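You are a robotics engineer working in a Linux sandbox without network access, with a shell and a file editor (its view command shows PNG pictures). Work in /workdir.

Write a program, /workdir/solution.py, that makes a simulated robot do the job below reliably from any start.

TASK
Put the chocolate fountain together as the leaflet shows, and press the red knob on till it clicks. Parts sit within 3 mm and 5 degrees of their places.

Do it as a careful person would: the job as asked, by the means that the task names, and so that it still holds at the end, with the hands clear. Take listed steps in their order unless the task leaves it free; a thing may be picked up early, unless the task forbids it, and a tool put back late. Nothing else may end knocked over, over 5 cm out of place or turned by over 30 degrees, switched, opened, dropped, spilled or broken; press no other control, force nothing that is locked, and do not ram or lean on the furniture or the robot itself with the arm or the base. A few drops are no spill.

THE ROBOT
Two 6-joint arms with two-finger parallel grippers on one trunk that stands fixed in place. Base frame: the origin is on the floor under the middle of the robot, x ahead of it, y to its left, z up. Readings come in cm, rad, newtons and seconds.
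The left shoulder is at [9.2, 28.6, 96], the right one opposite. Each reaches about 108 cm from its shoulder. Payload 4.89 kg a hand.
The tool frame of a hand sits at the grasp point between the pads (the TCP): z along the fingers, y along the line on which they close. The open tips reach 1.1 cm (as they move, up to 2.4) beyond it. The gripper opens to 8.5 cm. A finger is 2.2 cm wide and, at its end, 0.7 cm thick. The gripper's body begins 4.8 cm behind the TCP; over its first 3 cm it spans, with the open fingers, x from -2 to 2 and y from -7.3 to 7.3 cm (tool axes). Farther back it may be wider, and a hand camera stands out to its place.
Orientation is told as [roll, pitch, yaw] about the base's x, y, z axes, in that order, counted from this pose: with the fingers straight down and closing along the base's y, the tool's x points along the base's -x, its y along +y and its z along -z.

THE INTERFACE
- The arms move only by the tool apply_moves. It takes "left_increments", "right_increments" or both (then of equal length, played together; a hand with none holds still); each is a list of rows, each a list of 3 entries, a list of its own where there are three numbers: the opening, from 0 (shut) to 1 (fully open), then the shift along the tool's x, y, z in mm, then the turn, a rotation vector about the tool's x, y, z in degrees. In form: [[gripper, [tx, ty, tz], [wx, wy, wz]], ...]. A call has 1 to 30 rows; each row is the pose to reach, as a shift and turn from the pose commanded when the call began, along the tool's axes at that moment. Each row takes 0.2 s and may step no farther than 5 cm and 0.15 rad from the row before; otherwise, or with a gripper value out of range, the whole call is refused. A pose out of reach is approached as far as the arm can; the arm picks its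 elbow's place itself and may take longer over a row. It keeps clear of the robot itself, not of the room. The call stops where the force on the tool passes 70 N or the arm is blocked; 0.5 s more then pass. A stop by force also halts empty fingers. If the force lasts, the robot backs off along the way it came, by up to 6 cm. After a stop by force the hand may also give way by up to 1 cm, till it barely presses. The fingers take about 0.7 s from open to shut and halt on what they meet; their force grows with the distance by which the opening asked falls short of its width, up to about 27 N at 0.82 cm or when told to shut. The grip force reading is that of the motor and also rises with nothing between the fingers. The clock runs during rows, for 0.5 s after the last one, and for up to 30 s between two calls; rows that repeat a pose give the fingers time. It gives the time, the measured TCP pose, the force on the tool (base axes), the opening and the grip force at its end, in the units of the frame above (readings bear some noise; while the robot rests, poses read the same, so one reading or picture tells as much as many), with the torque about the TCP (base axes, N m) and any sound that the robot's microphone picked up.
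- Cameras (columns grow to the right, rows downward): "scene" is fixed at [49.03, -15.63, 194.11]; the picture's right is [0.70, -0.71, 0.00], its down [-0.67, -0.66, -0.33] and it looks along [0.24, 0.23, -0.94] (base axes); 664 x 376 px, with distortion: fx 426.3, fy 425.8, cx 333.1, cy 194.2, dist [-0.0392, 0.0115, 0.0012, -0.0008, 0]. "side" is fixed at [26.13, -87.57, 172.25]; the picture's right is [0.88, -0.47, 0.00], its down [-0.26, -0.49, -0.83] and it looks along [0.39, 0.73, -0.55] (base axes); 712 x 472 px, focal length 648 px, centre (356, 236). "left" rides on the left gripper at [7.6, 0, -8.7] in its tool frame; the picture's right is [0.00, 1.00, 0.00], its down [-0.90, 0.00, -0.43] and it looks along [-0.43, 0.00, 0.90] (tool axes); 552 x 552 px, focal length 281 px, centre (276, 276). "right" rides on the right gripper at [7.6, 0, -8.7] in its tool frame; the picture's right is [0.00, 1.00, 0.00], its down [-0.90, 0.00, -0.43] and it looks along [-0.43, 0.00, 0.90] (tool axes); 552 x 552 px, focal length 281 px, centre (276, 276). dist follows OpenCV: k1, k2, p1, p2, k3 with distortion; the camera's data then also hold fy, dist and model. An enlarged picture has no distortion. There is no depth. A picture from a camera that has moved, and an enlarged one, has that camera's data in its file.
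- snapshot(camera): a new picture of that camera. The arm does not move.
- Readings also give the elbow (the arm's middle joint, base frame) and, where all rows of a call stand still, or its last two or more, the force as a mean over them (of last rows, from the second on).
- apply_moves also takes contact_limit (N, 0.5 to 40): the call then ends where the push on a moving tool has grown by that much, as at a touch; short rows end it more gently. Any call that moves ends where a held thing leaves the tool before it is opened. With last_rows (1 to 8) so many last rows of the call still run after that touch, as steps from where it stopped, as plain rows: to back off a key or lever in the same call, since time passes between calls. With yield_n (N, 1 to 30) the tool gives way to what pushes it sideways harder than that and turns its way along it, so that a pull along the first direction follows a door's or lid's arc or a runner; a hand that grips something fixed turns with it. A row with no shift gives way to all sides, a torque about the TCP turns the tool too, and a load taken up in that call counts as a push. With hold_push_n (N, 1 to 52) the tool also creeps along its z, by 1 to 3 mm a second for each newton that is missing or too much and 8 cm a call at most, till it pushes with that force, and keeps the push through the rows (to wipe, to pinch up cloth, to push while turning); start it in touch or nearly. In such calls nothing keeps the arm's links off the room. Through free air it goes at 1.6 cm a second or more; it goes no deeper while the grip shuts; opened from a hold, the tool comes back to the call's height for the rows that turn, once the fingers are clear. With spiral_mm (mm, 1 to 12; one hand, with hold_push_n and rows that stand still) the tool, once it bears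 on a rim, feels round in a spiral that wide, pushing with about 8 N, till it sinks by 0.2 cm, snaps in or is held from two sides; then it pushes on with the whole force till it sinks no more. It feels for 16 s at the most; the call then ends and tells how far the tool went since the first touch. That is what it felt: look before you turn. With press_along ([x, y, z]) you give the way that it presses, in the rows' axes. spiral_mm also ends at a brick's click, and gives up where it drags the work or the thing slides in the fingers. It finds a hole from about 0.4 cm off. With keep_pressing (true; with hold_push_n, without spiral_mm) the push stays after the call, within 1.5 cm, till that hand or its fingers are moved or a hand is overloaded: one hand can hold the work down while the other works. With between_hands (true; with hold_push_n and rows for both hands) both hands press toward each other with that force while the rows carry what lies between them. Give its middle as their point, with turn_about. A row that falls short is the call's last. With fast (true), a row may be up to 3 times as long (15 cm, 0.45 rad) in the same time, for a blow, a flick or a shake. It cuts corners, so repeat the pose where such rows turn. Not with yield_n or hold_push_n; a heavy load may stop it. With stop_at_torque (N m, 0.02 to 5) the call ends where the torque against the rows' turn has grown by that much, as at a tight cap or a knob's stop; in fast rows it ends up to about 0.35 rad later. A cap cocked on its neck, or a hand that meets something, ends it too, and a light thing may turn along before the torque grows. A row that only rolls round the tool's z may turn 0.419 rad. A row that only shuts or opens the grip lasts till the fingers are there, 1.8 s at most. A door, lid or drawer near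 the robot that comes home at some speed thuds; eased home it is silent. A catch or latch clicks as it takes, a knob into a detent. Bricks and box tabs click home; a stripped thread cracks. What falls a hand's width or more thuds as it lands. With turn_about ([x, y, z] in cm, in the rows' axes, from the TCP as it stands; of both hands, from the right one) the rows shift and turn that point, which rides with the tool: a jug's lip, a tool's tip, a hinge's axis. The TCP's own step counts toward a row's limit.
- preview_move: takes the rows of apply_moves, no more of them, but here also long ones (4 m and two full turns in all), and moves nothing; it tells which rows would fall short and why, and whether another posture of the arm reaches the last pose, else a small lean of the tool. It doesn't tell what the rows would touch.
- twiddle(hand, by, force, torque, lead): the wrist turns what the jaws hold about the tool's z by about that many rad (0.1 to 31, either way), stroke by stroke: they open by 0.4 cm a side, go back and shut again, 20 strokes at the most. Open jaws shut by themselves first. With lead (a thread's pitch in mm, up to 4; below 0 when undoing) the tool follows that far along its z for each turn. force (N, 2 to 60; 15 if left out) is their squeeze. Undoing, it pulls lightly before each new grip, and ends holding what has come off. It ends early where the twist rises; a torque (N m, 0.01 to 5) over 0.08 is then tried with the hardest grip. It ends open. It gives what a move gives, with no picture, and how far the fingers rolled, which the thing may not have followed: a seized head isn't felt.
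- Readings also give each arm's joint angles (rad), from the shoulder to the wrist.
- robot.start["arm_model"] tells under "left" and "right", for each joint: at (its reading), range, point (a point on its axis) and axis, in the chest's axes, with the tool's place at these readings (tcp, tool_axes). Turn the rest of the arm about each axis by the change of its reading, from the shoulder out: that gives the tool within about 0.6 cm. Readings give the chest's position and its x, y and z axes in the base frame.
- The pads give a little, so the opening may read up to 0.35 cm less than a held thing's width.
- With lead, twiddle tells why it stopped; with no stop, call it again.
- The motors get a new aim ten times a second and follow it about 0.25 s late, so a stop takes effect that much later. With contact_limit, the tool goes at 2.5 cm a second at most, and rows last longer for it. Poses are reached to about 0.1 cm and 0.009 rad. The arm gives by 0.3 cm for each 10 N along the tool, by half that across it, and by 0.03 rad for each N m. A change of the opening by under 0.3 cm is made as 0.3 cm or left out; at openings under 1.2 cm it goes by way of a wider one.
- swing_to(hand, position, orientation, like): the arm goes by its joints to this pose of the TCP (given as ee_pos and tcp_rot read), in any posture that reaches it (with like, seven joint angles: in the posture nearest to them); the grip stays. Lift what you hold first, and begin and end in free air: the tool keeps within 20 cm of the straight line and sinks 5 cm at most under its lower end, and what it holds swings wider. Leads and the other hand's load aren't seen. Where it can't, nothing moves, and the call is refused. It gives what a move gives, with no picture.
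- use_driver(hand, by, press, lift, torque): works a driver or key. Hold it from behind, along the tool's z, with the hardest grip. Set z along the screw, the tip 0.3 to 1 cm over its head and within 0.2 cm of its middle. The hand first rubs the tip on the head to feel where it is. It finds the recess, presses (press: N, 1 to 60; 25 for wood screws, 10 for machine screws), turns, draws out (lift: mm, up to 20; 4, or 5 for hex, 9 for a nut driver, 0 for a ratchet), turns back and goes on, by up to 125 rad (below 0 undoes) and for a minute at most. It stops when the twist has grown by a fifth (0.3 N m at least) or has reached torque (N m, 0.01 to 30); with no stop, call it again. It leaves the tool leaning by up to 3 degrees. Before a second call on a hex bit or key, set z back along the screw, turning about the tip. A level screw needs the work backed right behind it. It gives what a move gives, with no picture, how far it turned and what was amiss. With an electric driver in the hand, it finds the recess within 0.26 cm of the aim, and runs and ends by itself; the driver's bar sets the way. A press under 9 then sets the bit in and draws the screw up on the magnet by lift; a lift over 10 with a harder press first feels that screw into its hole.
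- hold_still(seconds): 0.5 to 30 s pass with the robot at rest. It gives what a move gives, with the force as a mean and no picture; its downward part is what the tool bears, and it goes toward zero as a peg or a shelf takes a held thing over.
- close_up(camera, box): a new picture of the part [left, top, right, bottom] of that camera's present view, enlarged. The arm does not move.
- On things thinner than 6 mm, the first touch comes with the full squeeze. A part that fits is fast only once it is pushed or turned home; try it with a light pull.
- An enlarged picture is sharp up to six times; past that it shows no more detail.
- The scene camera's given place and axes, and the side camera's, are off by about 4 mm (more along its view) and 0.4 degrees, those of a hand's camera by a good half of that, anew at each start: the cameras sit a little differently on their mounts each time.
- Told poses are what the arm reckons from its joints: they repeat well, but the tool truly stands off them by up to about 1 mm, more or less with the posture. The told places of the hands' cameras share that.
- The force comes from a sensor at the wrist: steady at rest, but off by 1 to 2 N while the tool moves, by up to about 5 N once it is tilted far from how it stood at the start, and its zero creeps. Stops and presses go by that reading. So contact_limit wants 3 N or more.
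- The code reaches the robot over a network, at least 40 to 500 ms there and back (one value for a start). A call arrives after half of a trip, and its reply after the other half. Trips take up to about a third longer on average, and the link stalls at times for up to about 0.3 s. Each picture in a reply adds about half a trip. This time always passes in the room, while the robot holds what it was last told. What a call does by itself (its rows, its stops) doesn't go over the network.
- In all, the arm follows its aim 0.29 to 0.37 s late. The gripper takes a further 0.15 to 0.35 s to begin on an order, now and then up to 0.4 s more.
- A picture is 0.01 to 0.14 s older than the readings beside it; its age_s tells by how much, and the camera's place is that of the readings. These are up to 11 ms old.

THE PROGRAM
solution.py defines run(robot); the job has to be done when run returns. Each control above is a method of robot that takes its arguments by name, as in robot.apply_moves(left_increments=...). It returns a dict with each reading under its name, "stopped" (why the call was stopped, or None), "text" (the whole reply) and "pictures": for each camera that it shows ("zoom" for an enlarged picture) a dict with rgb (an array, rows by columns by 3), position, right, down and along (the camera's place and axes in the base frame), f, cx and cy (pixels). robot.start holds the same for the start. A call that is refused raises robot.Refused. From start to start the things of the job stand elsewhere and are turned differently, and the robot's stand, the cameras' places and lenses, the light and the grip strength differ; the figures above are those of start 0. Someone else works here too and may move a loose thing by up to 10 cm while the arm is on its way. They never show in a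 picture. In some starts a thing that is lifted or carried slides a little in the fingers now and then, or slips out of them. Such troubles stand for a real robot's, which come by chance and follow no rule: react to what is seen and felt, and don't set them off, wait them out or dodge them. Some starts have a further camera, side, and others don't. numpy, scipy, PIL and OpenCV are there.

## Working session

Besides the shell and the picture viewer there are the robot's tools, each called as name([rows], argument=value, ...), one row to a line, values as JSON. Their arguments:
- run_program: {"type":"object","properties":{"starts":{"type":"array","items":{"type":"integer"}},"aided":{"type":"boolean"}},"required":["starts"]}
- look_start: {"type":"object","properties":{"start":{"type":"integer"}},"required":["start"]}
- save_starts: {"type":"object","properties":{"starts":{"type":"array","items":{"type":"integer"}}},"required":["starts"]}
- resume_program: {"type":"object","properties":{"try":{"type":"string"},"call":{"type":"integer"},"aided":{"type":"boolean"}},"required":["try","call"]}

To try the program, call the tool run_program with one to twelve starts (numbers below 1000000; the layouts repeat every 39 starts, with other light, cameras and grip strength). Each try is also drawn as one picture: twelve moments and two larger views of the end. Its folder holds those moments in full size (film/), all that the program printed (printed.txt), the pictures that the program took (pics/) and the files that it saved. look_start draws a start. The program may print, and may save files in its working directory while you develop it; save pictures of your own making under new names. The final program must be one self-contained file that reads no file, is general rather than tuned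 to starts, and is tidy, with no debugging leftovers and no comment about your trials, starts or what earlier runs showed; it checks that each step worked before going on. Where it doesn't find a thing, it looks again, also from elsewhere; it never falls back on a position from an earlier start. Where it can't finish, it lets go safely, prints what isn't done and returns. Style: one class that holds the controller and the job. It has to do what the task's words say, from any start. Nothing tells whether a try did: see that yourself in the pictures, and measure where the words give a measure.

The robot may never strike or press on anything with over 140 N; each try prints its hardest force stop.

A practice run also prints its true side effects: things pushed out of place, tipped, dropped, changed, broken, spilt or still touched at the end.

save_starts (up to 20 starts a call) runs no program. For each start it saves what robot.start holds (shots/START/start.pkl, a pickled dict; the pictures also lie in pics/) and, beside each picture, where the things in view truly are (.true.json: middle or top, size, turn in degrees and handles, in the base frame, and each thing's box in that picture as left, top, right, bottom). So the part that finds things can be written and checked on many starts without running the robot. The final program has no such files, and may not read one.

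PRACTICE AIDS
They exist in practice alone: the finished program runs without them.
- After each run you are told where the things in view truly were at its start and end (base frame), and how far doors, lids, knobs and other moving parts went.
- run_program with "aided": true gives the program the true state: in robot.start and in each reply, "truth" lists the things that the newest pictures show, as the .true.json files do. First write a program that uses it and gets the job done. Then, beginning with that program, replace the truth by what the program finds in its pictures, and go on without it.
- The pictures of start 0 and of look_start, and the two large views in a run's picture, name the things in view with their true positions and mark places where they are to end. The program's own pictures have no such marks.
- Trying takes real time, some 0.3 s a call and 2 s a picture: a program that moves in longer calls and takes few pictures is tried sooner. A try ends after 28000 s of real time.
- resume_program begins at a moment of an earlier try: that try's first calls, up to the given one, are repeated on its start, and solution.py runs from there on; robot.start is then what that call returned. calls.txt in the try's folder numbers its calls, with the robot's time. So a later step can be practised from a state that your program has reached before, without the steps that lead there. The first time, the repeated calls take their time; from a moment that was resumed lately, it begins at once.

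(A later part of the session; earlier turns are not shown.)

```bash
cd /workdir && cat src/c_vision.py src/c_z_survey.py
```

```text
# ---------------------------------------------------------------- pictures

def make_view(picture):
    """A picture with its gradients and its camera's pose."""
    left, _, right = np.linalg.svd(np.stack([picture[key] for key in ("right", "down", "along")], 1))
    smooth = cv2.GaussianBlur(picture["rgb"].astype(np.float32), (0, 0), 1.0)
    gx, gy = cv2.Sobel(smooth, -1, 1, 0) / 8, cv2.Sobel(smooth, -1, 0, 1) / 8
    return dict(pose=(np.array(picture["position"], float), left @ right), f=picture["f"],
                centre=np.array([picture["cx"], picture["cy"]]) - 0.5, rgb=picture["rgb"], gx=gx, gy=gy,
                grain=0.5 + 2 * float(np.percentile(np.linalg.norm(gx[::3, ::3], axis=-1), 30)),
                spheres=np.zeros((0, 4)), others=[], maps={})


def project(view, points):
    local = to_local(view["pose"], points)
    return view["f"] * local[..., :2] / np.maximum(local[..., 2:], 0.1) + view["centre"]


def rays(view, pixels):
    flat = (np.asarray(pixels, float) - view["centre"]) / view["f"]
    return np.concatenate([flat, np.ones_like(flat[..., :1])], -1) @ view["pose"][1].T


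def onto_level(view, pixels, height):
    """Where the lines of sight through pixels meet a level plane."""
    eye, ways = view["pose"][0], rays(view, pixels)
    return eye + ways * (height - eye[2]) / np.minimum(ways[..., 2:], -1e-3)


def in_picture(view, pixels, border=4):
    return np.all((pixels > border) & (pixels < np.array(view["rgb"].shape[1::-1]) - 1 - border), axis=-1)


def colour_maps(rgb):
    """How red, how white, how like steel and how like the board's wood each pixel is."""
    r, g, b = np.moveaxis(rgb.astype(np.float32) + 4, -1, 0)
    grey = np.clip((b / r - 0.62) / 0.15, 0, 1)
    return dict(red=np.clip((1 - g / r - 0.42) / 0.15, 0, 1) * np.clip((b / g - 0.65) / 0.15, 0, 1) * (r > 45),
                white=grey * np.clip((g - 110) / 50, 0, 1),
                steel=grey * np.clip((g - 45) / 25, 0, 1),
                wood=((b / g < 0.86) & (g / r > 0.66) & (g / r < 1.0) & (r > 80)).astype(np.float32))


def response_maps(view, scale):
    """Maps of edges in eight directions, then of the colours, of the picture shrunk by scale, with a margin."""
    if scale not in view["maps"]:
        small = cv2.resize(view["rgb"].astype(np.float32), None, fx=1 / scale, fy=1 / scale,
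                           interpolation=cv2.INTER_AREA)
        smooth = cv2.GaussianBlur(small, (0, 0), 0.6)
        gx, gy = cv2.Sobel(smooth, -1, 1, 0) / 8, cv2.Sobel(smooth, -1, 0, 1) / 8
        xx, yy, xy = (gx * gx).sum(-1), (gy * gy).sum(-1), (gx * gy).sum(-1)
        size, angle = np.sqrt(xx + yy), np.arctan2(2 * xy, xx - yy) / 2
        strength = size / (size + 2 + view["grain"] / scale + cv2.GaussianBlur(size, (0, 0), 3) / 2)
        maps = [strength * np.maximum(np.cos(2 * (angle - k * np.pi / 8)), 0) ** 4 for k in range(8)]
        colours = colour_maps(small)
        maps = np.stack(maps + [colours[key] for key in COLOURS]).astype(np.float32)
        view["maps"][scale] = np.pad(maps, ((0, 0), (MARGIN, MARGIN), (MARGIN, MARGIN)))
    return view["maps"][scale]


# ---------------------------------------------------------------- matching a part to pictures

def ring(radius, height, angles):
    radius, height, angles = np.broadcast_arrays(radius, height, angles)
    return np.stack([radius * np.cos(angles), radius * np.sin(angles), height], -1)


def hidden_by(shape, points, eye, own):
    """Which points (in the shape's frame) the shape hides from an eye."""
    ways = unit(eye - points)
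    offset = UP * shape["height"] / 2 - points
    along = np.sum(offset * ways, 1)
    chord = np.sqrt(np.maximum(shape["span"] ** 2 - np.sum(offset ** 2, 1) + along ** 2, 0))
    first, last = np.maximum(along - chord, 0.1), np.maximum(along + chord, 0.1)
    steps = first[:, None] + (last - first)[:, None] * np.linspace(0, 1, 70) ** (1.6 if own else 1)
    probes = points[:, None] + steps[..., None] * ways[:, None]
    hidden = table_distance(shape["solid" if own else "hull"], probes) < (-0.02 if own else 0.06)
    flight = shape.get("flight")
    if flight and own:
        turns = (probes[..., 2] - flight["start"]) / flight["pitch"]
        phase = turns - np.arctan2(probes[..., 1], probes[..., 0]) / (2 * np.pi)
        off = (phase + 0.5) % 1 - 0.5
        hidden |= ((np.abs(off) < 0.07) & (np.abs(turns - off - flight["turns"] / 2) < flight["turns"] / 2)
                   & (np.hypot(probes[..., 0], probes[..., 1]) < flight["radius"] - 0.05) & (steps > 0.3))
    return hidden.any(1)


def unobstructed(view, points):
    """Which points the camera sees past the hand and past the other parts that it knows of."""
    eye = view["pose"][0]
    free = in_picture(view, project(view, points))
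    if len(view["spheres"]):
        ways, offset = unit(points - eye), view["spheres"][:, :3] - eye
        along = ways @ offset.T
        crossing = np.sum(offset ** 2, 1) - along ** 2 < (view["spheres"][:, 3] + 0.05) ** 2
        free &= ~np.any(crossing & (along > 2) & (along < np.linalg.norm(points - eye, axis=1)[:, None] + 0.2), 1)
    for name, pose in view["others"]:
        if free.any():
            free[free] = ~hidden_by(SHAPES[name], to_local(pose, points[free]), to_local(pose, eye), False)
    return free


def edge_points(name, pose, view, count):
    """About count points on the part's rims and silhouette that face the camera: places, tangents, weights."""
    shape, eye = SHAPES[name], to_local(pose, view["pose"][0])
    flight = shape.get("flight")
    gap = (sum(2 * np.pi * rim[0] for rim in shape["rims"]) + shape["height"] * (4 if flight else 2)) / count
    points, tangents, weights = [], [], []

    def add(places, ways, weight):
        points.append(places)
        tangents.append(np.broadcast_to(ways, places.shape))
        weights.append(np.full(len(places), weight))

    for radius, height, weight in shape["rims"]:
        n = max(int(2 * np.pi * radius / gap), count // 16)
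        angles = np.arange(n) * 2 * np.pi / n
        add(ring(radius, height, angles), ring(1, 0, angles + np.pi / 2), weight * 2 * np.pi * radius / n)
    reach, bearing = max(np.hypot(eye[0], eye[1]), 1e-6), np.arctan2(eye[1], eye[0])
    for (r0, z0), (r1, z1) in zip(shape["outline"], shape["outline"][1:]):
        length = np.hypot(r1 - r0, z1 - z0)
        cosine = (r0 - (r1 - r0) / (z1 - z0) * (z0 - eye[2])) / reach if z1 > z0 else 2
        if abs(cosine) < 0.97 and length > 0.3:
            n = int(length / gap) + 2
            share = (np.arange(n) + 0.5) / n
            for angle in bearing + np.arccos(cosine) * np.array([-1, 1]):
                add(ring(r0 + (r1 - r0) * share, z0 + (z1 - z0) * share, angle),
                    unit(ring(r1 - r0, z1 - z0, angle)), length / n * (2 if max(r0, r1) < 0.95 else 0.7))
    if flight:
        n = int(2 * np.pi * flight["radius"] * flight["turns"] / gap)
        angles = (np.arange(n) + 0.5) / n * 2 * np.pi * flight["turns"]
        rise = flight["pitch"] / (2 * np.pi)
        facing = np.sign(np.cos(angles - bearing)) * np.sign(eye[2] - flight["start"] - rise * angles)
        add(ring(flight["radius"], flight["start"] + rise * angles - facing * flight["thickness"] / 2, angles),
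            unit(ring(flight["radius"], rise, angles + np.pi / 2)), gap)
    points, tangents, weights = np.vstack(points), np.vstack(tangents), np.concatenate(weights)
    keep = ~hidden_by(shape, points, eye, True)
    return to_world(pose, points[keep]), tangents[keep] @ pose[1].T, weights[keep]


def face_points(name, pose, view):
    """Points on the part's surface that show its own colour rather than a reflection of the board."""
    shape, eye = SHAPES[name], to_local(pose, view["pose"][0])
    corners = np.array(shape["outline"] + shape["outline"][:1], float)
    marks = np.concatenate([[0], np.cumsum(np.linalg.norm(np.diff(corners, axis=0), axis=1))])
    at = (np.arange(240) + 0.5) / 240 * marks[-1]
    angles = np.arange(240) * 2.4
    points = ring(np.interp(at, marks, corners[:, 0]), np.interp(at, marks, corners[:, 1]), angles)
    step = np.diff(corners, axis=0)[np.searchsorted(marks, at) - 1]
    normals = unit(ring(step[:, 1], -step[:, 0], angles))
    keep = (np.sum(normals * unit(eye - points), 1) > 0.4) & ~hidden_by(shape, points, eye, True)
    return to_world(pose, points[keep])


def conviction(name, pose, matched, view):
    """How sure a find is: by its matched edges, but for a red part mostly by its colour."""
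    if SHAPES[name]["colour"] != "red":
        return matched
    faces = face_points(name, pose, view)
    col, row = project(view, faces[unobstructed(view, faces)]).astype(int).T
    return np.sqrt(matched) * min(colour_maps(view["rgb"][row, col])["red"].sum() / (0.65 * len(col) + 1), 1)


def picture_normals(view, points, tangents):
    pixels = project(view, points)
    ways = unit(project(view, points + 0.01 * tangents) - pixels)
    return pixels, np.stack([ways[:, 1], -ways[:, 0]], 1)


def direction_bins(normals, weights):
    """Each edge's direction in eighths of a half turn, and shares in which no one direction outweighs the rest."""
    bins = np.round(np.arctan2(normals[:, 1], normals[:, 0]) / (np.pi / 8)).astype(int) % 8
    totals = ndimage.convolve1d(np.bincount(bins, weights / weights.sum(), 8), (0.25, 0.5, 0.25), mode="wrap")
    shares = weights / (totals[bins] + 0.05)
    return bins, shares / shares.sum()


def pixels_per_cm(name, pose, view):
    return view["f"] / max(to_local(view["pose"], middle(name, pose))[2], 1)


def template(name, pose, view):
    """The part's edges in sight: points, direction bins and shares; None if too little of it is in sight."""
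    points, tangents, weights = edge_points(name, pose, view, 160)
    keep = unobstructed(view, points)
    if weights[keep].sum() < 0.15 * weights.sum() or keep.sum() < 8:
        return None
    return points[keep], *direction_bins(picture_normals(view, points[keep], tangents[keep])[1], weights[keep])


def match_far(name, pose, view, reach, cell):
    """Slide a distant part's edges and colour over the picture, in steps of a cell: the best (score, pose)."""
    per_cm, edges = pixels_per_cm(name, pose, view), template(name, pose, view)
    if edges is None:
        return 0.0, pose
    scale = max(1, round(per_cm * cell))
    half = min(int(reach * per_cm / scale) + 1, MARGIN - 2)
    windows = sliding_window_view(response_maps(view, scale)[:, MARGIN - half:, MARGIN - half:], (2 * half + 1,) * 2, (1, 2))

    def mean_response(points, layers, shares):
        col, row = ((project(view, points) + 0.5) / scale).astype(int).T
        return np.tensordot((shares / shares.sum()).astype(np.float32), windows[layers, row, col], 1)

    score = mean_response(*edges)
    faces = face_points(name, pose, view)
    faces = faces[unobstructed(view, faces)]
    if len(faces) > 4:
        colour = SHAPES[name]["colour"]
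        share = 0.3 if colour == "steel" else 0.9
        score *= 1 - share + share * mean_response(faces, 8 + COLOURS.index(colour), np.ones(len(faces)))
    row, col = np.unravel_index(score.argmax(), score.shape)
    centre = middle(name, pose)
    pixel = project(view, centre) + scale * (np.array([col, row]) - half)
    return float(score[row, col]), shifted(pose, onto_level(view, pixel, centre[2]) - centre)


def match_near(name, pose, view, reach, rise):
    """Shift a nearby part by up to reach sideways and rise up or down: the (score, pose) that best fits the edges."""
    edges, cell = template(name, pose, view), min(0.06 + 0.02 * reach, SHAPES[name]["radius"] / 10)
    if edges is None:
        return 0.0, pose
    points, bins, shares = edges
    scale = max(1, round(pixels_per_cm(name, pose, view) * cell))
    maps, score, best = response_maps(view, scale), 0.0, np.zeros(3)
    level = np.linspace(-reach, reach, 2 * round(reach / cell) + 1)
    local = to_local(view["pose"], points).T.astype(np.float32)
    for height in np.linspace(-rise, rise, 2 * round(rise / cell / 2) + 1) if rise > cell else [0]:
        offsets = np.stack(np.meshgrid(level, level, height), -1).reshape(-1, 3)
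        x, y, z = local[:, None] + (offsets @ view["pose"][1]).T[..., None].astype(np.float32)
        zoom = np.float32(view["f"] / scale) / np.maximum(z, 1)
        col, row = (np.clip(across * zoom + np.float32((centre + 0.5) / scale + MARGIN), 0, size - 1).astype(np.int32)
                    for across, centre, size in zip((x, y), view["centre"], maps.shape[:0:-1]))
        scores = maps[bins, row, col] @ shares.astype(np.float32)
        if scores.max() > score:
            score, best = float(scores.max()), offsets[scores.argmax()]
    return score, shifted(pose, best)


def nearest_edges(view, pixels, normals, reach):
    """Offset along each normal of the most likely edge within reach pixels, and how distinct that edge is."""
    steps = np.linspace(-reach - 1, reach + 1, 2 * int(reach) + 13)
    probes = (pixels[:, None] + steps[:, None] * normals[:, None]).astype(np.float32)
    gx, gy = (cv2.remap(view[key], probes, None, cv2.INTER_LINEAR, borderMode=cv2.BORDER_REPLICATE)
              for key in ("gx", "gy"))
    nx, ny = normals[:, None, :1], normals[:, None, 1:]
    across, along = np.linalg.norm(gx * nx + gy * ny, axis=-1), np.linalg.norm(gx * ny - gy * nx, axis=-1)
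    before, here, after = across[:, :-2], across[:, 1:-1], across[:, 2:]
    clear = np.maximum(here - 1.5 * along[:, 1:-1] - view["grain"] / 2, 0)
    distinct = np.where((here > before) & (here >= after), clear / (clear + view["grain"] + here.max(1)[:, None] / 5), 0)
    best = np.argmax(distinct * np.exp(-0.5 * (steps[1:-1] / reach) ** 2), 1)
    before, here, after, distinct = (a[np.arange(len(best)), best] for a in (before, here, after, distinct))
    refinement = np.clip(0.5 * (before - after) / np.minimum(before - 2 * here + after, -1e-6), -0.5, 0.5)
    return steps[1:-1][best] + refinement * (steps[1] - steps[0]), distinct


def edge_equations(name, pose, view, reach):
    """Linear equations for a small shift and turn of the part about its middle that puts it on the edges seen.

    Returns the rows, the offsets in pixels, their weights, the share of the edges in sight that are matched
    and the share of its edges that are in sight.
    """
    points, tangents, weights = edge_points(name, pose, view, 420)
    keep = unobstructed(view, points)
    if keep.sum() < 10:
        return np.zeros((0, 6)), np.zeros(0), np.zeros(0), 0.0, 0.0
    in_sight = weights[keep].sum() / weights.sum()
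    points, tangents, weights = points[keep], tangents[keep], weights[keep] / weights[keep].sum()
    pixels, normals = picture_normals(view, points, tangents)
    offsets, distinct = nearest_edges(view, pixels, normals, reach)
    local = to_local(view["pose"], points)
    pull = np.column_stack([normals, -np.sum(normals * local[:, :2], 1) / local[:, 2]]) * view["f"] / local[:, 2:]
    pull = pull @ view["pose"][1].T
    rows = np.hstack([pull, np.cross(points - middle(name, pose), pull)])
    tolerance = max(1.2, 0.022 * view["f"] / np.median(local[:, 2]))
    matched = np.sum(direction_bins(normals, weights)[1] * np.minimum(2 * distinct, 1) * (np.abs(offsets) < tolerance))
    return rows, offsets, 150 * weights * distinct / (1 + (3 * offsets / reach) ** 2) ** 2, matched, in_sight


def nudged(name, pose, change):
    centre, rotation = middle(name, pose), turn(change[3:])
    return centre + change[:3] + rotation @ (pose[0] - centre), rotation @ pose[1]


def fit_pose(name, pose, view, slack, reach=0.2):
    """Pull a pose onto the edges in the view; slack is how far it may give (3 shifts, 3 turns).

    Returns the pose, the share of matched edges and the share of edges in sight.
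    """
    prior, total = np.diag(1 / np.square(slack)), np.zeros(6)
    for share in (1, 1, 0.7, 0.5, 0.35, 0.25, 0.18, 0.18, 0.18):
        pixels = max(2, share * reach * pixels_per_cm(name, pose, view))
        rows, offsets, weights, matched, in_sight = edge_equations(name, pose, view, pixels)
        change = np.linalg.solve(prior + rows.T @ (rows * weights[:, None]), rows.T @ (weights * offsets) - prior @ total)
        pose, total = nudged(name, pose, change), total + change
    return pose, float(matched), in_sight


def locate(name, trials, view, reach, rise, give):
    """Of some trial poses, the one that best fits the view when shifted (see match_near) and turned by about give.

    Returns the pose and the share of its edges that are matched.
    """
    starts = sorted((match_near(name, pose, view, reach, rise) for pose in trials), key=lambda item: -item[0])
    slack = (0.2, 0.2, 0.2, give, give, give + 0.3 * (name == "auger"))
    best = (trials[0], 0.0)
    for pose in [pose for _, pose in starts[:min(2 + len(trials) // 6, 8)]] + trials[:1]:
        if reach > 1:
            pose = match_near(name, pose, view, 0.5, 0.3)[1]
        if give > 0.05:
            pose = fit_pose(name, pose, view, slack, 0.45)[0]
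        pose, matched, in_sight = fit_pose(name, pose, view, slack)
        best = max(best, (pose, matched * min(in_sight / 0.3, 1)), key=lambda item: item[1])
        if best[1] > 0.88:
            break
    return best


def clearly_better(expected, other):
    """Of two (pose, matched) pairs the expected one, unless the other matches clearly better."""
    return other if other[1] > expected[1] + 0.08 else expected


def spun(name, pose):
    """The pose, and for the auger also its turns about its own axis."""
    spins = np.arange(12) * np.pi / 6 if name == "auger" else [0.0]
    return [(pose[0], pose[1] @ turn(spin * UP)) for spin in spins]


# ---------------------------------------------------------------- finding things

def find_board(views):
    """Pose of the middle of the board's top (x points away from the robot), or None."""
    step, best = 0.25, (0.45, None)
    inner, outer = ((np.array(BOARD_SIZE[::-1]) + 2 * margin) / step for margin in (0, 3))
    inner, outer = (tuple(int(v) // 2 * 2 + 1 for v in size) for size in (inner, outer))
    grid = np.stack(np.meshgrid(np.arange(25, 115, step), np.arange(-75, 75, step), [0], indexing="ij"), -1)[:, :, 0]
    woods = [colour_maps(cv2.blur(view["rgb"], (3, 3)))["wood"] for view in views]
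    for yaw in np.radians([0, 1, -1, 2, -2, 4, -4, 6, -6, 9, -9, 12, -12]):
        points = to_world((UP * BOARD_HEIGHT, turn(yaw * UP)), grid)
        wood, seen = np.zeros((2,) + grid.shape[:2], np.float32)
        for view, mask in zip(views, woods):
            pixels = project(view, points).astype(np.float32)
            wood += cv2.remap(mask, pixels, None, cv2.INTER_LINEAR) * in_picture(view, pixels, 0)
            seen += in_picture(view, pixels, 0)
        vote = np.where(seen > 0, wood / np.maximum(seen, 1) - 0.3, 0).astype(np.float32)
        within, around = (cv2.boxFilter(vote, -1, size, normalize=False, borderType=cv2.BORDER_CONSTANT)
                          for size in (inner, outer))
        score = (2 * within - around) / np.prod(inner) - 0.01 * bool(yaw)
        if score.max() > best[0]:
            best = score.max(), (points[np.unravel_index(score.argmax(), score.shape)], turn(yaw * UP))
    return best[1]


def resting_pose(name, axis, point, floor, spin=0.0):
    """The part with its axis along a direction, its middle over a point, and touching a level floor."""
    shape, axes = SHAPES[name], swing(UP, unit(axis)) @ turn(spin * UP)
    corners = np.array(shape["outline"], float)
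    if "flight" in shape:
        corners = np.vstack([corners, [(shape["radius"], 2), (shape["radius"], 11)]])
    lowest = np.min(corners[:, 1] * axes[2, 2] - corners[:, 0] * np.hypot(axes[0, 2], axes[1, 2]))
    foot = point - axes[:, 2] * shape["height"] / 2
    return np.array([foot[0], foot[1], floor - lowest]), axes


def tilted_axes(name, leans):
    """Directions all round at some angles (degrees) to the vertical, as close together as the part's length needs."""
    count = {"auger": 48, "tower": 24, "knob": 18}.get(name, 10)
    return [ring(np.sin(angle), np.cos(angle), heading * 2 * np.pi / count)
            for angle in np.radians(leans) for heading in range(count)]


def ways_to_rest(name, point, board, upright):
    """Poses in which a part may be found over a point: standing, or else lying, upside down or tipped at an edge."""
    beyond = np.max(np.abs(to_local(board, point)[:2]) - np.array(BOARD_SIZE) / 2)
    floors = [board[0][2]] * bool(beyond < 5) + [board[0][2] - BOARD_THICKNESS] * bool(beyond > -5)
    spins = np.arange(6) * np.pi / 3 if name == "auger" else [0]
    if upright:
        return [resting_pose(name, UP, point, floors[0], spin) for spin in spins]
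    poses = [resting_pose(name, -UP, point, floors[0]), resting_pose(name, UP, point, floors[-1])]
    for axis, floor, spin in itertools.product(tilted_axes(name, LYING.get(name, [])), floors, spins[::2]):
        poses.append(resting_pose(name, axis, point, floor, spin))
    if beyond > -5 and SHAPES[name]["radius"] > 2.5:
        poses += [resting_pose(name, axis, point, floors[-1]) for axis in tilted_axes(name, (12, 28))]
    return poses


def board_distance(board, points):
    """Signed distance of points to the board."""
    local = to_local(board, points)
    beyond = np.column_stack([np.abs(local[:, :2]) - np.array(BOARD_SIZE) / 2, local[:, 2]])
    return np.linalg.norm(np.maximum(beyond, 0), axis=1) + np.minimum(beyond.max(1), 0)


def grounded(name, pose, view, board):
    """Distance is seen poorly from afar: slide a pose along the line of sight till it rests on the worktop."""
    points, sight = to_world(pose, part_spheres(name)[:, :3]), middle(name, pose) - view["pose"][0]
    for floor in (board[0][2] - BOARD_THICKNESS, board[0][2]):
        offset = sight * (floor - points[:, 2].min()) / sight[2]
        if abs(offset[2]) < 2.5 and board_distance(board, points + offset).min() > -0.4:
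            return shifted(pose, offset)
    return pose


def ways_to_perch(name, base):
    """Poses in which a part may be on the fountain without being home: threaded on it, or lying in the basin."""
    step = STEPS[name]
    threaded = itertools.product(np.arange(step["seat"] + 1, step["clear"] + 1, 1.5), [UP] + tilted_axes("", (15, 35)))
    poses = [pose for height, axis in threaded for pose in spun(name, (base[0] + height * UP, swing(UP, axis)))[::4]]
    for angle, axis in itertools.product(np.arange(5) * 1.26, [UP, -UP] + tilted_axes(name, (30, 60, 90, 120, 150))):
        poses.append(resting_pose(name, axis, base[0] + ring(6, 0, angle), base[0][2] + RIM_HEIGHT))
    return poses


def near_board(board, point):
    local = to_local(board, point)
    return -BOARD_SIZE[0] / 2 - 7 < local[0] < BOARD_SIZE[0] / 2 + 1.5 and abs(local[1]) < BOARD_SIZE[1] / 2 + 13


def find_part(name, views, board, upright):
    """Where the part may be on or beside the board: (share of matched edges, pose), best first."""
    trials = []
    for x, y in itertools.product((-16, -4, 8, 14), np.arange(-48, 49, 12)):
        point = to_world(board, np.array([x, y, 0]))
        offsets = [np.abs(project(view, point) / view["rgb"].shape[1::-1] - 0.5).max() for view in views]
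        if min(offsets) < 0.6:
            view = views[int(np.argmin(offsets))]
            for pose in ways_to_rest(name, point, board, upright):
                trials.append((*match_far(name, pose, view, 8, 0.17), view))
    found, tried = [], []
    for _, pose, view in sorted(trials, key=lambda trial: -trial[0]):
        spot = middle(name, pose)
        if len(tried) == (8 if upright and name != "auger" else 24):
            break
        if not near_board(board, spot) or sum(np.linalg.norm(spot - other) < 2.5 for other in tried) >= 4:
            continue
        tried.append(spot)
        pose = match_far(name, pose, view, 1, 0.1)[1]
        give = 0.003 if upright else 0.08
        pose, matched, in_sight = fit_pose(name, pose, view, (0.3, 0.3, 0.1, give, give, give + (name == "auger")))
        if near_board(board, middle(name, pose)) and in_sight > 0.4:
            score = np.sqrt(matched * match_far(name, pose, view, 0.1, 0.1)[0])
            found.append((score, grounded(name, pose, view, board)))
    return sorted(found, key=lambda item: -item[0])


def share_out(found):
    """From each part's possible places, one each, so that no two share a place and the sum of the scores is best."""
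    sites, offers = [], {}
    for name, options in found.items():
        for score, pose in options:
            spot = middle(name, pose)[:2]
            near = [k for k, site in enumerate(sites) if np.linalg.norm(site - spot) < 2.8] + [len(sites)]
            if near[0] == len(sites):
                sites.append(spot)
            offers.setdefault((name, near[0]), (score, pose))
    names = list(found)
    scores = np.zeros((len(names), len(sites)))
    for (name, site), (score, _) in offers.items():
        scores[names.index(name), site] = score
    pairs = zip(*linear_sum_assignment(scores, maximize=True))
    return {names[row]: offers[names[row], col] for row, col in pairs if scores[row, col] > 0.2}


def solve_mount(name, sightings):
    """How a hand's camera sits off its told place, from views of one part and the poses that they gave.

    Returns that error (a pose in the camera's axes), the part's pose and how far the views disagree.
    """
    seen = [chain(inverse(view["pose"]), (middle(name, pose), pose[1])) for view, pose in sightings]
    last = sightings[-1][1]
    flat = lean(last) < 3

    def misfits(guess):
        error, centre, axis = (guess[:3], turn(guess[3:6])), guess[6:9], unit([guess[9], guess[10], 1])
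        rows = []
        for (view, _), local in zip(sightings, seen):
            position, axes = chain(chain(view["pose"], error), local)
            sight = unit(centre - view["pose"][0])
            offset = position - centre
            rows += [(offset - 0.5 * sight * (offset @ sight)) / 0.03, (axes[:, 2] - axis) / 0.008]
        return rows

    def residuals(guess):
        floor = (guess[8] - SHAPES[name]["height"] / 2 - BOARD_HEIGHT) / 0.08
        standing = np.array([floor, guess[9] / 0.002, guess[10] / 0.002]) * (flat and abs(last[0][2] - BOARD_HEIGHT) < 1)
        return np.concatenate(misfits(guess) + [guess[:6] / (0.25, 0.25, 0.5, 0.005, 0.005, 0.005), standing])

    first = np.concatenate([np.zeros(6), middle(name, last), last[1][:2, 2] / last[1][2, 2]])
    best = least_squares(residuals, first, loss="soft_l1", x_scale="jac").x
    axes = swing(UP, unit([best[9], best[10], 1]))
    spread = 0.03 * np.linalg.norm(misfits(best)[::2], axis=1).max()
    return (best[:3], turn(best[3:6])), (best[6:9] - axes[:, 2] * SHAPES[name]["height"] / 2, axes), spread
```

```bash
cd /workdir && cat src/d_arm.py src/e_class.py
```

```text
# ---------------------------------------------------------------- arms and paths

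def arm_geometry(start, hand):
    """Link lengths and joint ranges of an arm; the left one is treated as the right one's mirror image."""
    model = start["arm_model"][hand]
    point, axis = np.array(model["point"]), np.array(model["axis"])
    across = unit(axis[1])
    upper, fore = (np.linalg.norm(np.cross(point[b] - point[a], across)) for a, b in ((1, 3), (3, 4)))
    limits = np.array(model["range"])[[0, 1, 3, 4, 5, 6]] + (0.08, -0.08)
    limits[2:5] = (0.3, 2.6), (0.4, 4.1), (0.3, 2.45)
    mirror = np.array([1, -side_of(hand), 1])
    return dict(mirror=mirror, root=(point[0] + start["chest position"]) * mirror, upper=upper, fore=fore,
                offset=abs((point[5] - point[0]) @ across), wrist=abs((point[6] - point[5]) @ axis[5]),
                hand=(model["tcp"] - point[5]) @ model["tool_axes"][2], limits=limits)


def joints_for(arm, pose):
    """Joint angles, elbow up, that put the tool at a pose; None if that isn't comfortably in reach."""
    axes = pose[1] * arm["mirror"][:, None] * arm["mirror"]
    centre = pose[0] * arm["mirror"] - arm["hand"] * axes[:, 2] - arm["root"]
    pan = np.arctan2(centre[1], centre[0]) - np.arcsin(min(arm["offset"] / np.hypot(centre[0], centre[1]), 1))
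    ahead, across = np.array([np.cos(pan), np.sin(pan), 0]), np.array([-np.sin(pan), np.cos(pan), 0])
    link = unit(np.cross(axes[:, 2], across))
    out, high = (centre - arm["wrist"] * link) @ ahead, centre[2] - arm["wrist"] * link[2]
    cosine = (out ** 2 + high ** 2 - arm["upper"] ** 2 - arm["fore"] ** 2) / (2 * arm["upper"] * arm["fore"])
    elbow = np.arccos(np.clip(cosine, -1, 1))
    lift = np.arctan2(out, high) - np.arctan2(arm["fore"] * np.sin(elbow), arm["upper"] + arm["fore"] * cosine)
    joints = np.array([pan, lift, elbow, (lift + elbow + np.pi / 2 - np.arctan2(link @ ahead, link[2])) % (2 * np.pi),
                       np.arccos(np.clip(axes[:, 2] @ across, -1, 1)),
                       np.arctan2(axes[:, 1] @ link, -axes[:, 0] @ link)])
    return joints if np.all((joints > arm["limits"][:, 0]) & (joints < arm["limits"][:, 1])) else None


def arm_at(arm, joints):
    """The tool's pose at these joint angles, and spheres that cover the forearm and wrist."""
    pan, lift, elbow, pitch, bend, roll = joints
    ahead, across = np.array([np.cos(pan), np.sin(pan), 0]), np.array([-np.sin(pan), np.cos(pan), 0])
    upper, fore, link = (np.sin(a) * ahead + np.cos(a) * UP
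                         for a in (lift, lift + elbow, lift + elbow + np.pi / 2 - pitch))
    end = arm["root"] + arm["upper"] * upper + arm["fore"] * fore
    wrist = end + arm["offset"] * across
    z = np.cos(bend) * across + np.sin(bend) * np.cross(across, link)
    x = -np.cos(roll) * link - np.sin(roll) * np.cross(z, link)
    centres = ([end - fore * back for back in (0, 6, 12, 20, 28)] + [end + across * k for k in (-2, 5, 9)]
               + [wrist + link * k for k in (-2, 2, 6)])
    axes = np.stack([x, np.cross(z, x), z], 1) * arm["mirror"][:, None] * arm["mirror"]
    return (((wrist + arm["wrist"] * link + arm["hand"] * z) * arm["mirror"], axes),
            np.column_stack([np.array(centres) * arm["mirror"], np.full(len(centres), 4.9)]))


def subdivided(start, path, step, angle):
    """A path with poses put in between, so that none is farther than a step and an angle from the one before."""
    poses = []
    for a, b in zip([start] + path, path):
        change = turn_vector(b[1] @ a[1].T)
        count = int(max(np.linalg.norm(b[0] - a[0]) / step, np.linalg.norm(change) / angle)) + 1
        poses += [(a[0] + share * (b[0] - a[0]), turn(share * change) @ a[1])
                  for share in np.arange(1, count + 1) / count]
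    return poses


def sample_leg(pose_at, step):
    """Poses along a curve, eased at both ends, at most step cm and a proportionate turn apart."""
    probes = [pose_at(share) for share in np.linspace(0, 1, 9)]
    pace = max(max(np.linalg.norm(b[0] - a[0]) / step, np.linalg.norm(turn_vector(b[1] @ a[1].T)) / (0.03 * step))
               for a, b in zip(probes, probes[1:]))
    speeds = np.concatenate([[0.35, 0.7], np.ones(max(int(np.ceil(8 * pace - 1.9)), 0)), [0.6, 0.25]])
    return [pose_at(share) for share in np.cumsum(speeds) / speeds.sum()]


def straight_leg(start, goal, step=4.0, laps=0):
    """A straight line on which the tool turns about the vertical and changes its tilt evenly."""
    first, last = (np.arctan2(-pose[1][0, 1], pose[1][1, 1]) for pose in (start, goal))
    sweep = (last - first + np.pi) % (2 * np.pi) - np.pi + 2 * np.pi * laps
    tilted = turn(-first * UP) @ start[1]
    change = turn_vector(turn(-last * UP) @ goal[1] @ tilted.T)
    return sample_leg(lambda share: (start[0] + share * (goal[0] - start[0]),
                                     turn((first + share * sweep) * UP) @ turn(share * change) @ tilted), step)


def joint_leg(arm, start, goal):
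    """The path on which every joint turns evenly; None if an end is out of reach."""
    first, last = joints_for(arm, start), joints_for(arm, goal)
    if first is None or last is None:
        return None
    return sample_leg(lambda share: arm_at(arm, first + share * (last - first))[0], 4.0)


@functools.lru_cache(maxsize=None)
def part_spheres(name):
    """Small spheres on a part's outer surface, in its own frame."""
    shape = SHAPES[name]
    corners = np.array([corner for corner in shape["outline"] if corner[0] > 0.3 * shape["radius"]])
    if "flight" in shape:
        corners = np.vstack([corners, [(shape["radius"], z) for z in np.arange(0.6, 12.5, 1.5)]])
    points = ring(corners[:, :1], corners[:, 1:], np.arange(16) * np.pi / 8).reshape(-1, 3)
    return np.column_stack([points, np.full(len(points), 0.1)])


def placed(pose, spheres):
    return np.column_stack([to_world(pose, spheres[:, :3]), spheres[:, 3]])


def grip_pose(name, pose, yaw, tilt, shallow=0.0):
    """The tool's pose with the pads round the part's grip band; yaw and tilt count from the part's axis."""
    step, angle = STEPS[name], np.radians(tilt)
    height = max(step["band"], step["floor"] + PAD * (abs(np.cos(angle)) + abs(np.sin(angle))))
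    axes = swing(UP, pose[1][:, 2]) @ tool_axes(yaw, tilt)
    return to_world(pose, height * UP) - axes[:, 2] * (tip_reach(step["width"]) - PAD + shallow), axes


def pinch_pose(name, pose, yaw, side):
    """The tool's pose with the wall at the part's foot between the pads; side (1 or -1) is where its y points."""
    radius, height, slope = PINCHES[name]
    yaw, slope = np.radians([yaw, slope])
    y, z = side * ring(np.cos(slope), np.sin(slope), yaw), ring(-np.sin(slope), np.cos(slope), yaw)
    return chain(pose, (ring(radius, height, yaw) - tip_reach(0) * z, np.stack([np.cross(y, z), y, z], 1)))


def going_along(grasp, old, new):
    """A tool pose that follows a part from an old pose to a new one, but not its turn about its own axis."""
    axes = swing(old[1][:, 2], new[1][:, 2])
    return new[0] + axes @ (grasp[0] - old[0]), axes @ grasp[1]


def backed_off(pose, distance):
    """A tool pose drawn back, half along the fingers and half upward."""
    return shifted(pose, distance * unit(UP - pose[1][:, 2]))


def carrying(grip, foot, yaw):
    """The tool's pose that has a gripped part upright with its foot at a point, the tool turned to a yaw (degrees)."""
    axes = swing(grip[1][:, 2], UP)
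    axes = turn((np.radians(yaw) - np.arctan2(-axes[0, 1], axes[1, 1])) * UP) @ axes
    return foot - axes @ grip[0], axes


class Setback(Exception):
    """A step didn't work and has to be tried afresh."""


class FountainBuilder:
    """Drives both arms through the leaflet's steps."""

    def __init__(self, robot):
        self.robot = robot
        self.reading = {}
        self.tool = {}
        self.fitted = ["base"]
        self.clicked = False
        self.note(robot.start)
        self.arms = {hand: arm_geometry(robot.start, hand) for hand in HANDS}
        self.lenses = {camera: make_view(picture) for camera, picture in robot.start["pictures"].items()}
        self.mount = {hand: chain(inverse(self.tool[hand]), self.lenses[hand]["pose"]) for hand in HANDS}
        self.calibrated = set()
        self.opening = {hand: FULL_OPENING for hand in HANDS}
        self.held = {}
        self.grip_gap = {}
        self.board = None
        self.poses = {}
        self.doubts = {name: 0 for name in PARTS}
        self.taken_with = FINGERS_DOWN
        self.setbacks = 0
        self.dice = np.random.default_rng(0)

    # ------------------------------------------------------------ moving

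    def note(self, reply):
        """Keep the newest readings."""
        self.reading.update(reply)
        if "crown cup" in self.fitted and any(word in str(reply.get("heard")) for word in ("snap", "click")):
            self.clicked = True
        for hand in HANDS:
            if hand + "_ee_pos" in reply:
                self.tool[hand] = (np.array(reply[hand + "_ee_pos"], float),
                                   Rotation.from_euler("xyz", reply[hand + "_tcp_rot"]).as_matrix() @ FINGERS_DOWN)
        return reply

    def gap(self, hand):
        return self.reading[hand + "_finger_gap"]

    def push(self, hand):
        """The upward force on the tool."""
        return self.reading[hand + "_wrist_force"][2]

    def load(self, hand):
        """The pose of the part in the hand."""
        return chain(self.tool[hand], self.held[hand][1])

    def lost(self, hand):
        """Whether the fingers have shut farther than the part in them would let them."""
        return self.gap(hand) < 0.6 * self.grip_gap[hand]

    def pinched(self, hand):
        """Whether the hand holds its part by the wall at its foot."""
        return self.held[hand][0] in PINCHES and self.grip_gap[hand] < 2 * PINCH_WIDTH

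    def holder(self, name):
        return next((hand for hand in self.held if self.held[hand][0] == name), None)

    def place(self, name):
        """The pose of a part, in a hand or not."""
        if not self.holder(name) and name not in self.poses:
            raise Setback("the %s isn't to be seen" % name)
        return self.load(self.holder(name)) if self.holder(name) else self.poses[name]

    def hold(self, hand, name, pose):
        """Note that the hand holds a part, which is at this pose."""
        self.held[hand] = (name, chain(inverse(self.tool[hand]), pose))

    def follow(self, hand, path, **options):
        """Move the tool through the poses of a path; returns why it was stopped, or None."""
        path = subdivided(self.tool[hand], path, 4.6, 0.14)
        for first in range(0, len(path), 30):
            here = self.tool[hand]
            rows = [[self.opening[hand] / FULL_OPENING, (10 * to_local(here, position)).tolist(),
                     np.degrees(turn_vector(here[1].T @ axes)).tolist()] for position, axes in path[first:first + 30]]
            reply = self.note(self.robot.apply_moves(**{hand + "_increments": rows}, **options))
            if hand in self.held and ("left the tool" in str(reply["stopped"]) or self.lost(hand)):
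                raise Setback("the %s slipped out of the fingers" % self.held[hand][0])
            if reply["stopped"]:
                return reply["stopped"]
        return None

    def set_opening(self, hand, opening):
        self.opening[hand] = float(np.clip(opening, 0, FULL_OPENING))
        self.follow(hand, [self.tool[hand]] * 2)

    def glide(self, hand, goal, step=2.0):
        """Go straight to a nearby pose."""
        stop = self.follow(hand, straight_leg(self.tool[hand], goal, step))
        if stop:
            raise Setback("the %s hand was stopped: %s" % (hand, stop))

    def creep(self, hand, goal, step, limit):
        """Feel the way straight to a nearby pose in steps of a given length; returns whether it met something."""
        return bool(self.follow(hand, subdivided(self.tool[hand], [goal], step, 0.05), contact_limit=limit))

    def settle(self, hand, goal, tolerance, point=np.zeros(3)):
        """Correct the tool's pose till a point that rides with it is within tolerance of its goal.

        The arm ignores very small moves, so each correction is made as a short hop.
        """
        for _ in range(3):
            error = to_world(goal, point) - to_world(self.tool[hand], point)
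            if (np.linalg.norm(error * (1, 1, 0.3)) < tolerance
                    and np.linalg.norm(turn_vector(goal[1] @ self.tool[hand][1].T)) < 0.012):
                return
            self.follow(hand, [shifted(goal, rise * UP) for rise in (0.6, 0.6, 0.3, 0)])

    # ------------------------------------------------------------ finding a way

    def room(self, spheres, skip=()):
        """Least distances from spheres to the worktop, and to the parts and what stands behind the board."""
        centres, radii = spheres[:, :3], spheres[:, 3]
        if self.board is None:
            return np.full(2, np.min(centres[:, 2] - radii) - BOARD_HEIGHT - 18)
        local = to_local(self.board, centres)
        worktop = np.minimum(board_distance(self.board, centres), local[:, 2] + BOARD_THICKNESS)
        behind = BOARD_SIZE[0] / 2 + 1 - local[:, 0]
        backdrop = np.maximum.reduce([behind, 0.89 * behind + 0.45 * (local[:, 2] - 3), local[:, 2] - 26.5])
        nearest = min(np.min(backdrop - radii), 6)
        for name, pose in self.poses.items():
            near = np.linalg.norm(centres - middle(name, pose), axis=1) - radii < SHAPES[name]["span"] + nearest
            if name not in skip and near.any():
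                distance = table_distance(SHAPES[name]["hull"], to_local(pose, centres[near]))
                nearest = min(nearest, np.min(distance - radii[near]))
        return np.array([np.min(worktop - radii), nearest])

    def body(self, hand, pose, opening=None, skip=()):
        """Spheres that cover the arm, the hand and its load at a tool pose; None if that is out of reach."""
        joints = joints_for(self.arms[hand], pose)
        if joints is None:
            return None
        opening = max(self.gap(hand), self.opening[hand]) if opening is None else opening
        spheres = [arm_at(self.arms[hand], joints)[1] + (0, 0, 0, 0.5), placed(pose, hand_spheres(round(opening, 1)))]
        if hand in self.held and self.held[hand][0] not in skip:
            name, grip = self.held[hand]
            spheres.append(placed(chain(pose, grip), part_spheres(name)))
        return np.vstack(spheres)

    def clearances(self, hand, pose, opening=None, skip=()):
        """Room (see room) around that body, also from the other arm; minus infinity if the pose is out of reach."""
        spheres, other = self.body(hand, pose, opening, skip), other_hand(hand)
        if spheres is None:
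            return np.full(2, -np.inf)
        apart = np.min(spheres[:, 1] * side_of(hand) - spheres[:, 3]) + 42
        near = self.held and other not in skip and not self.parked(other)
        theirs = self.body(other, self.tool[other], skip=skip) if near else None
        if theirs is not None:
            apart = min(apart, np.min(cdist(spheres[:, :3], theirs[:, :3]) - spheres[:, 3:] - theirs[:, 3]))
        return np.minimum(self.room(spheres, skip), apart)

    def clearance(self, hand, pose):
        return self.clearances(hand, pose).min()

    def passable(self, hand, path, margin, start):
        """Whether the arm can follow a path from start without a jump of its joints and with room around it."""
        joints = [joints_for(self.arms[hand], pose) for pose in path]
        if any(angles is None for angles in joints):
            return False
        first = joints_for(self.arms[hand], start)
        if np.abs(np.diff(joints if first is None else [first] + joints, axis=0)).max() > 0.6:
            return False
        halfway = [((a[0] + b[0]) / 2, turn(turn_vector(b[1] @ a[1].T) / 2) @ a[1]) for a, b in zip([start] + path, path)]
        return all(self.clearance(hand, pose) >= margin for pose in path + halfway)

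    def link(self, hand, start, goal, margin):
        """A free path in one leg, or None."""
        for laps in (0, 1, -1, None):
            path = joint_leg(self.arms[hand], start, goal) if laps is None else straight_leg(start, goal, laps=laps)
            if path and self.passable(hand, path, margin, start):
                return path
        return None

    def raised(self, hand, pose, height, away):
        """A pose at least a height over the board, farther from the fountain, and drawn in as the arm needs."""
        arm = self.arms[hand]
        offset = UP * max(BOARD_HEIGHT + height - pose[0][2], 0.1)
        if "base" in self.poses:
            offset = offset + away * unit((pose[0] - self.poses["base"][0]) * (1, 1, 0))
        inward = unit((arm["root"] * arm["mirror"] - pose[0]) * (1, 1, 0))
        options = [shifted(pose, offset + pull * inward) for pull in (0, 4, 8, 12, 18, 25)]
        return next((option for option in options if joints_for(arm, option) is not None), options[0])

    def route(self, hand, goal):
        """A free path to a pose: direct (with a load, only if near), else over the top, else by way of the front."""
        start = self.tool[hand]
        ends = [max(self.clearance(hand, pose), -0.5) - 0.2 for pose in (start, goal)]
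        near = np.linalg.norm(goal[0] - start[0]) < 12
        for margin in (2.0, 1.0, 0.4):
            path = (near or hand not in self.held) and self.link(hand, start, goal, min(margin, *ends) if near else 2.0)
            if path:
                return path
            for detour, away, height in itertools.product((0, 1), (0, 7), (16, 22, 28, 34, 40, 46)):
                over = [self.raised(hand, pose, height, away) for pose in (start, goal)]
                stops = [start, over[0]] + [self.rest_pose(hand, 20)] * detour + [over[1], goal]
                margins = [min(margin, ends[0])] + [max(margin, 1.5)] * (1 + detour) + [min(margin, ends[1])]
                if min(self.clearance(hand, pose) for pose in over) < margins[1]:
                    continue
                path = []
                for a, b, least in zip(stops, stops[1:], margins):
                    leg = self.link(hand, a, b, least)
                    if leg is None:
                        break
                    path += leg + [b]
                else:
                    return path
        return None

    def travel(self, hand, goal):
        """Go to a pose through free air."""
        path = self.route(hand, goal)
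        if path is None:
            raise Setback("no free way for the %s hand" % hand)
        stop = self.follow(hand, path + [goal])
        if stop:
            raise Setback("the %s hand was stopped on its way: %s" % (hand, stop))
        if np.linalg.norm(goal[0] - self.tool[hand][0]) > 0.5:
            self.glide(hand, goal)

    def rest_pose(self, hand, sideways=56):
        return np.array([38, sideways * side_of(hand), BOARD_HEIGHT + 36]), FINGERS_DOWN

    def parked(self, hand):
        return np.linalg.norm(self.tool[hand][0] - self.rest_pose(hand)[0]) < 2

    def park(self, hand):
        """Take a hand out of the way; with a part in it, it stays over the worktop."""
        if hand in self.held:
            self.travel(hand, (to_world(self.board, np.array([-8, 44 * side_of(hand), 34])), FINGERS_DOWN))
        elif not self.parked(hand):
            self.travel(hand, self.rest_pose(hand))

    def viewpoint(self, hand, point, distance, yaw, tilt):
        """The tool's pose from which its camera looks straight at a point."""
        axes = tool_axes(yaw, tilt)
        position, camera = self.mount[hand]
        return point - axes @ (position + distance * camera[:, 2]), axes

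    def go_and_face(self, hand, point, yaw, tilt, distance, aside=0):
        """Take the camera as near as may be to a viewpoint; returns whether a free one was found."""
        options = []
        for more_yaw, more_tilt, back in itertools.product((0, 15, -15, 30, -30), (0, -12, 12, -24), (0, 4, 9)):
            pose = self.viewpoint(hand, point, distance + back, yaw + more_yaw, tilt + more_tilt)
            options.append((abs(more_yaw) + 2 * abs(more_tilt) + 4 * back, shifted(pose, aside * pose[1][:, 1])))
        free = (pose for _, pose in sorted(options, key=lambda option: option[0]) if self.clearance(hand, pose) > 3.5)
        pose = next((pose for pose in itertools.islice(free, 4) if self.route(hand, pose)), None)
        if pose is not None:
            self.travel(hand, pose)
        return pose is not None

    # ------------------------------------------------------------ looking

    def lens(self, camera):
        return dict(self.lenses[camera], pose=chain(self.tool[camera], self.mount[camera])) \
            if camera in HANDS else self.lenses[camera]

    def look(self, camera, point, radius, skip=()):
        """An enlarged view of a ball round a point, knowing what may be in the way."""
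        lens = self.lens(camera)
        size = np.array(lens["rgb"].shape[1::-1])
        offset = to_local(lens["pose"], point)
        half = max(lens["f"] * radius * np.linalg.norm(offset) / max(offset[2], 1) ** 2, size.min() / 12)
        half = np.minimum(half * size / size.min(), size / 2)
        pixel = np.clip(project(lens, point), half, size - half)
        box = [int(round(value)) for value in (*(pixel - half), *(pixel + half))]
        view = make_view(self.robot.close_up(camera=camera, box=box)["pictures"]["zoom"])
        view["pose"] = lens["pose"]
        view["spheres"] = np.vstack([placed(self.tool[hand], hand_spheres(round(self.gap(hand), 1))) for hand in HANDS])
        view["others"] = self.known_parts(skip)
        return view

    def known_parts(self, skip):
        carried = [(name, self.load(hand)) for hand, (name, _) in self.held.items()]
        return [(name, pose) for name, pose in list(self.poses.items()) + carried if name not in skip]

    def look_at(self, camera, name, pose, reach):
        return self.look(camera, middle(name, pose), SHAPES[name]["span"] + reach, [name, "peg"])
```

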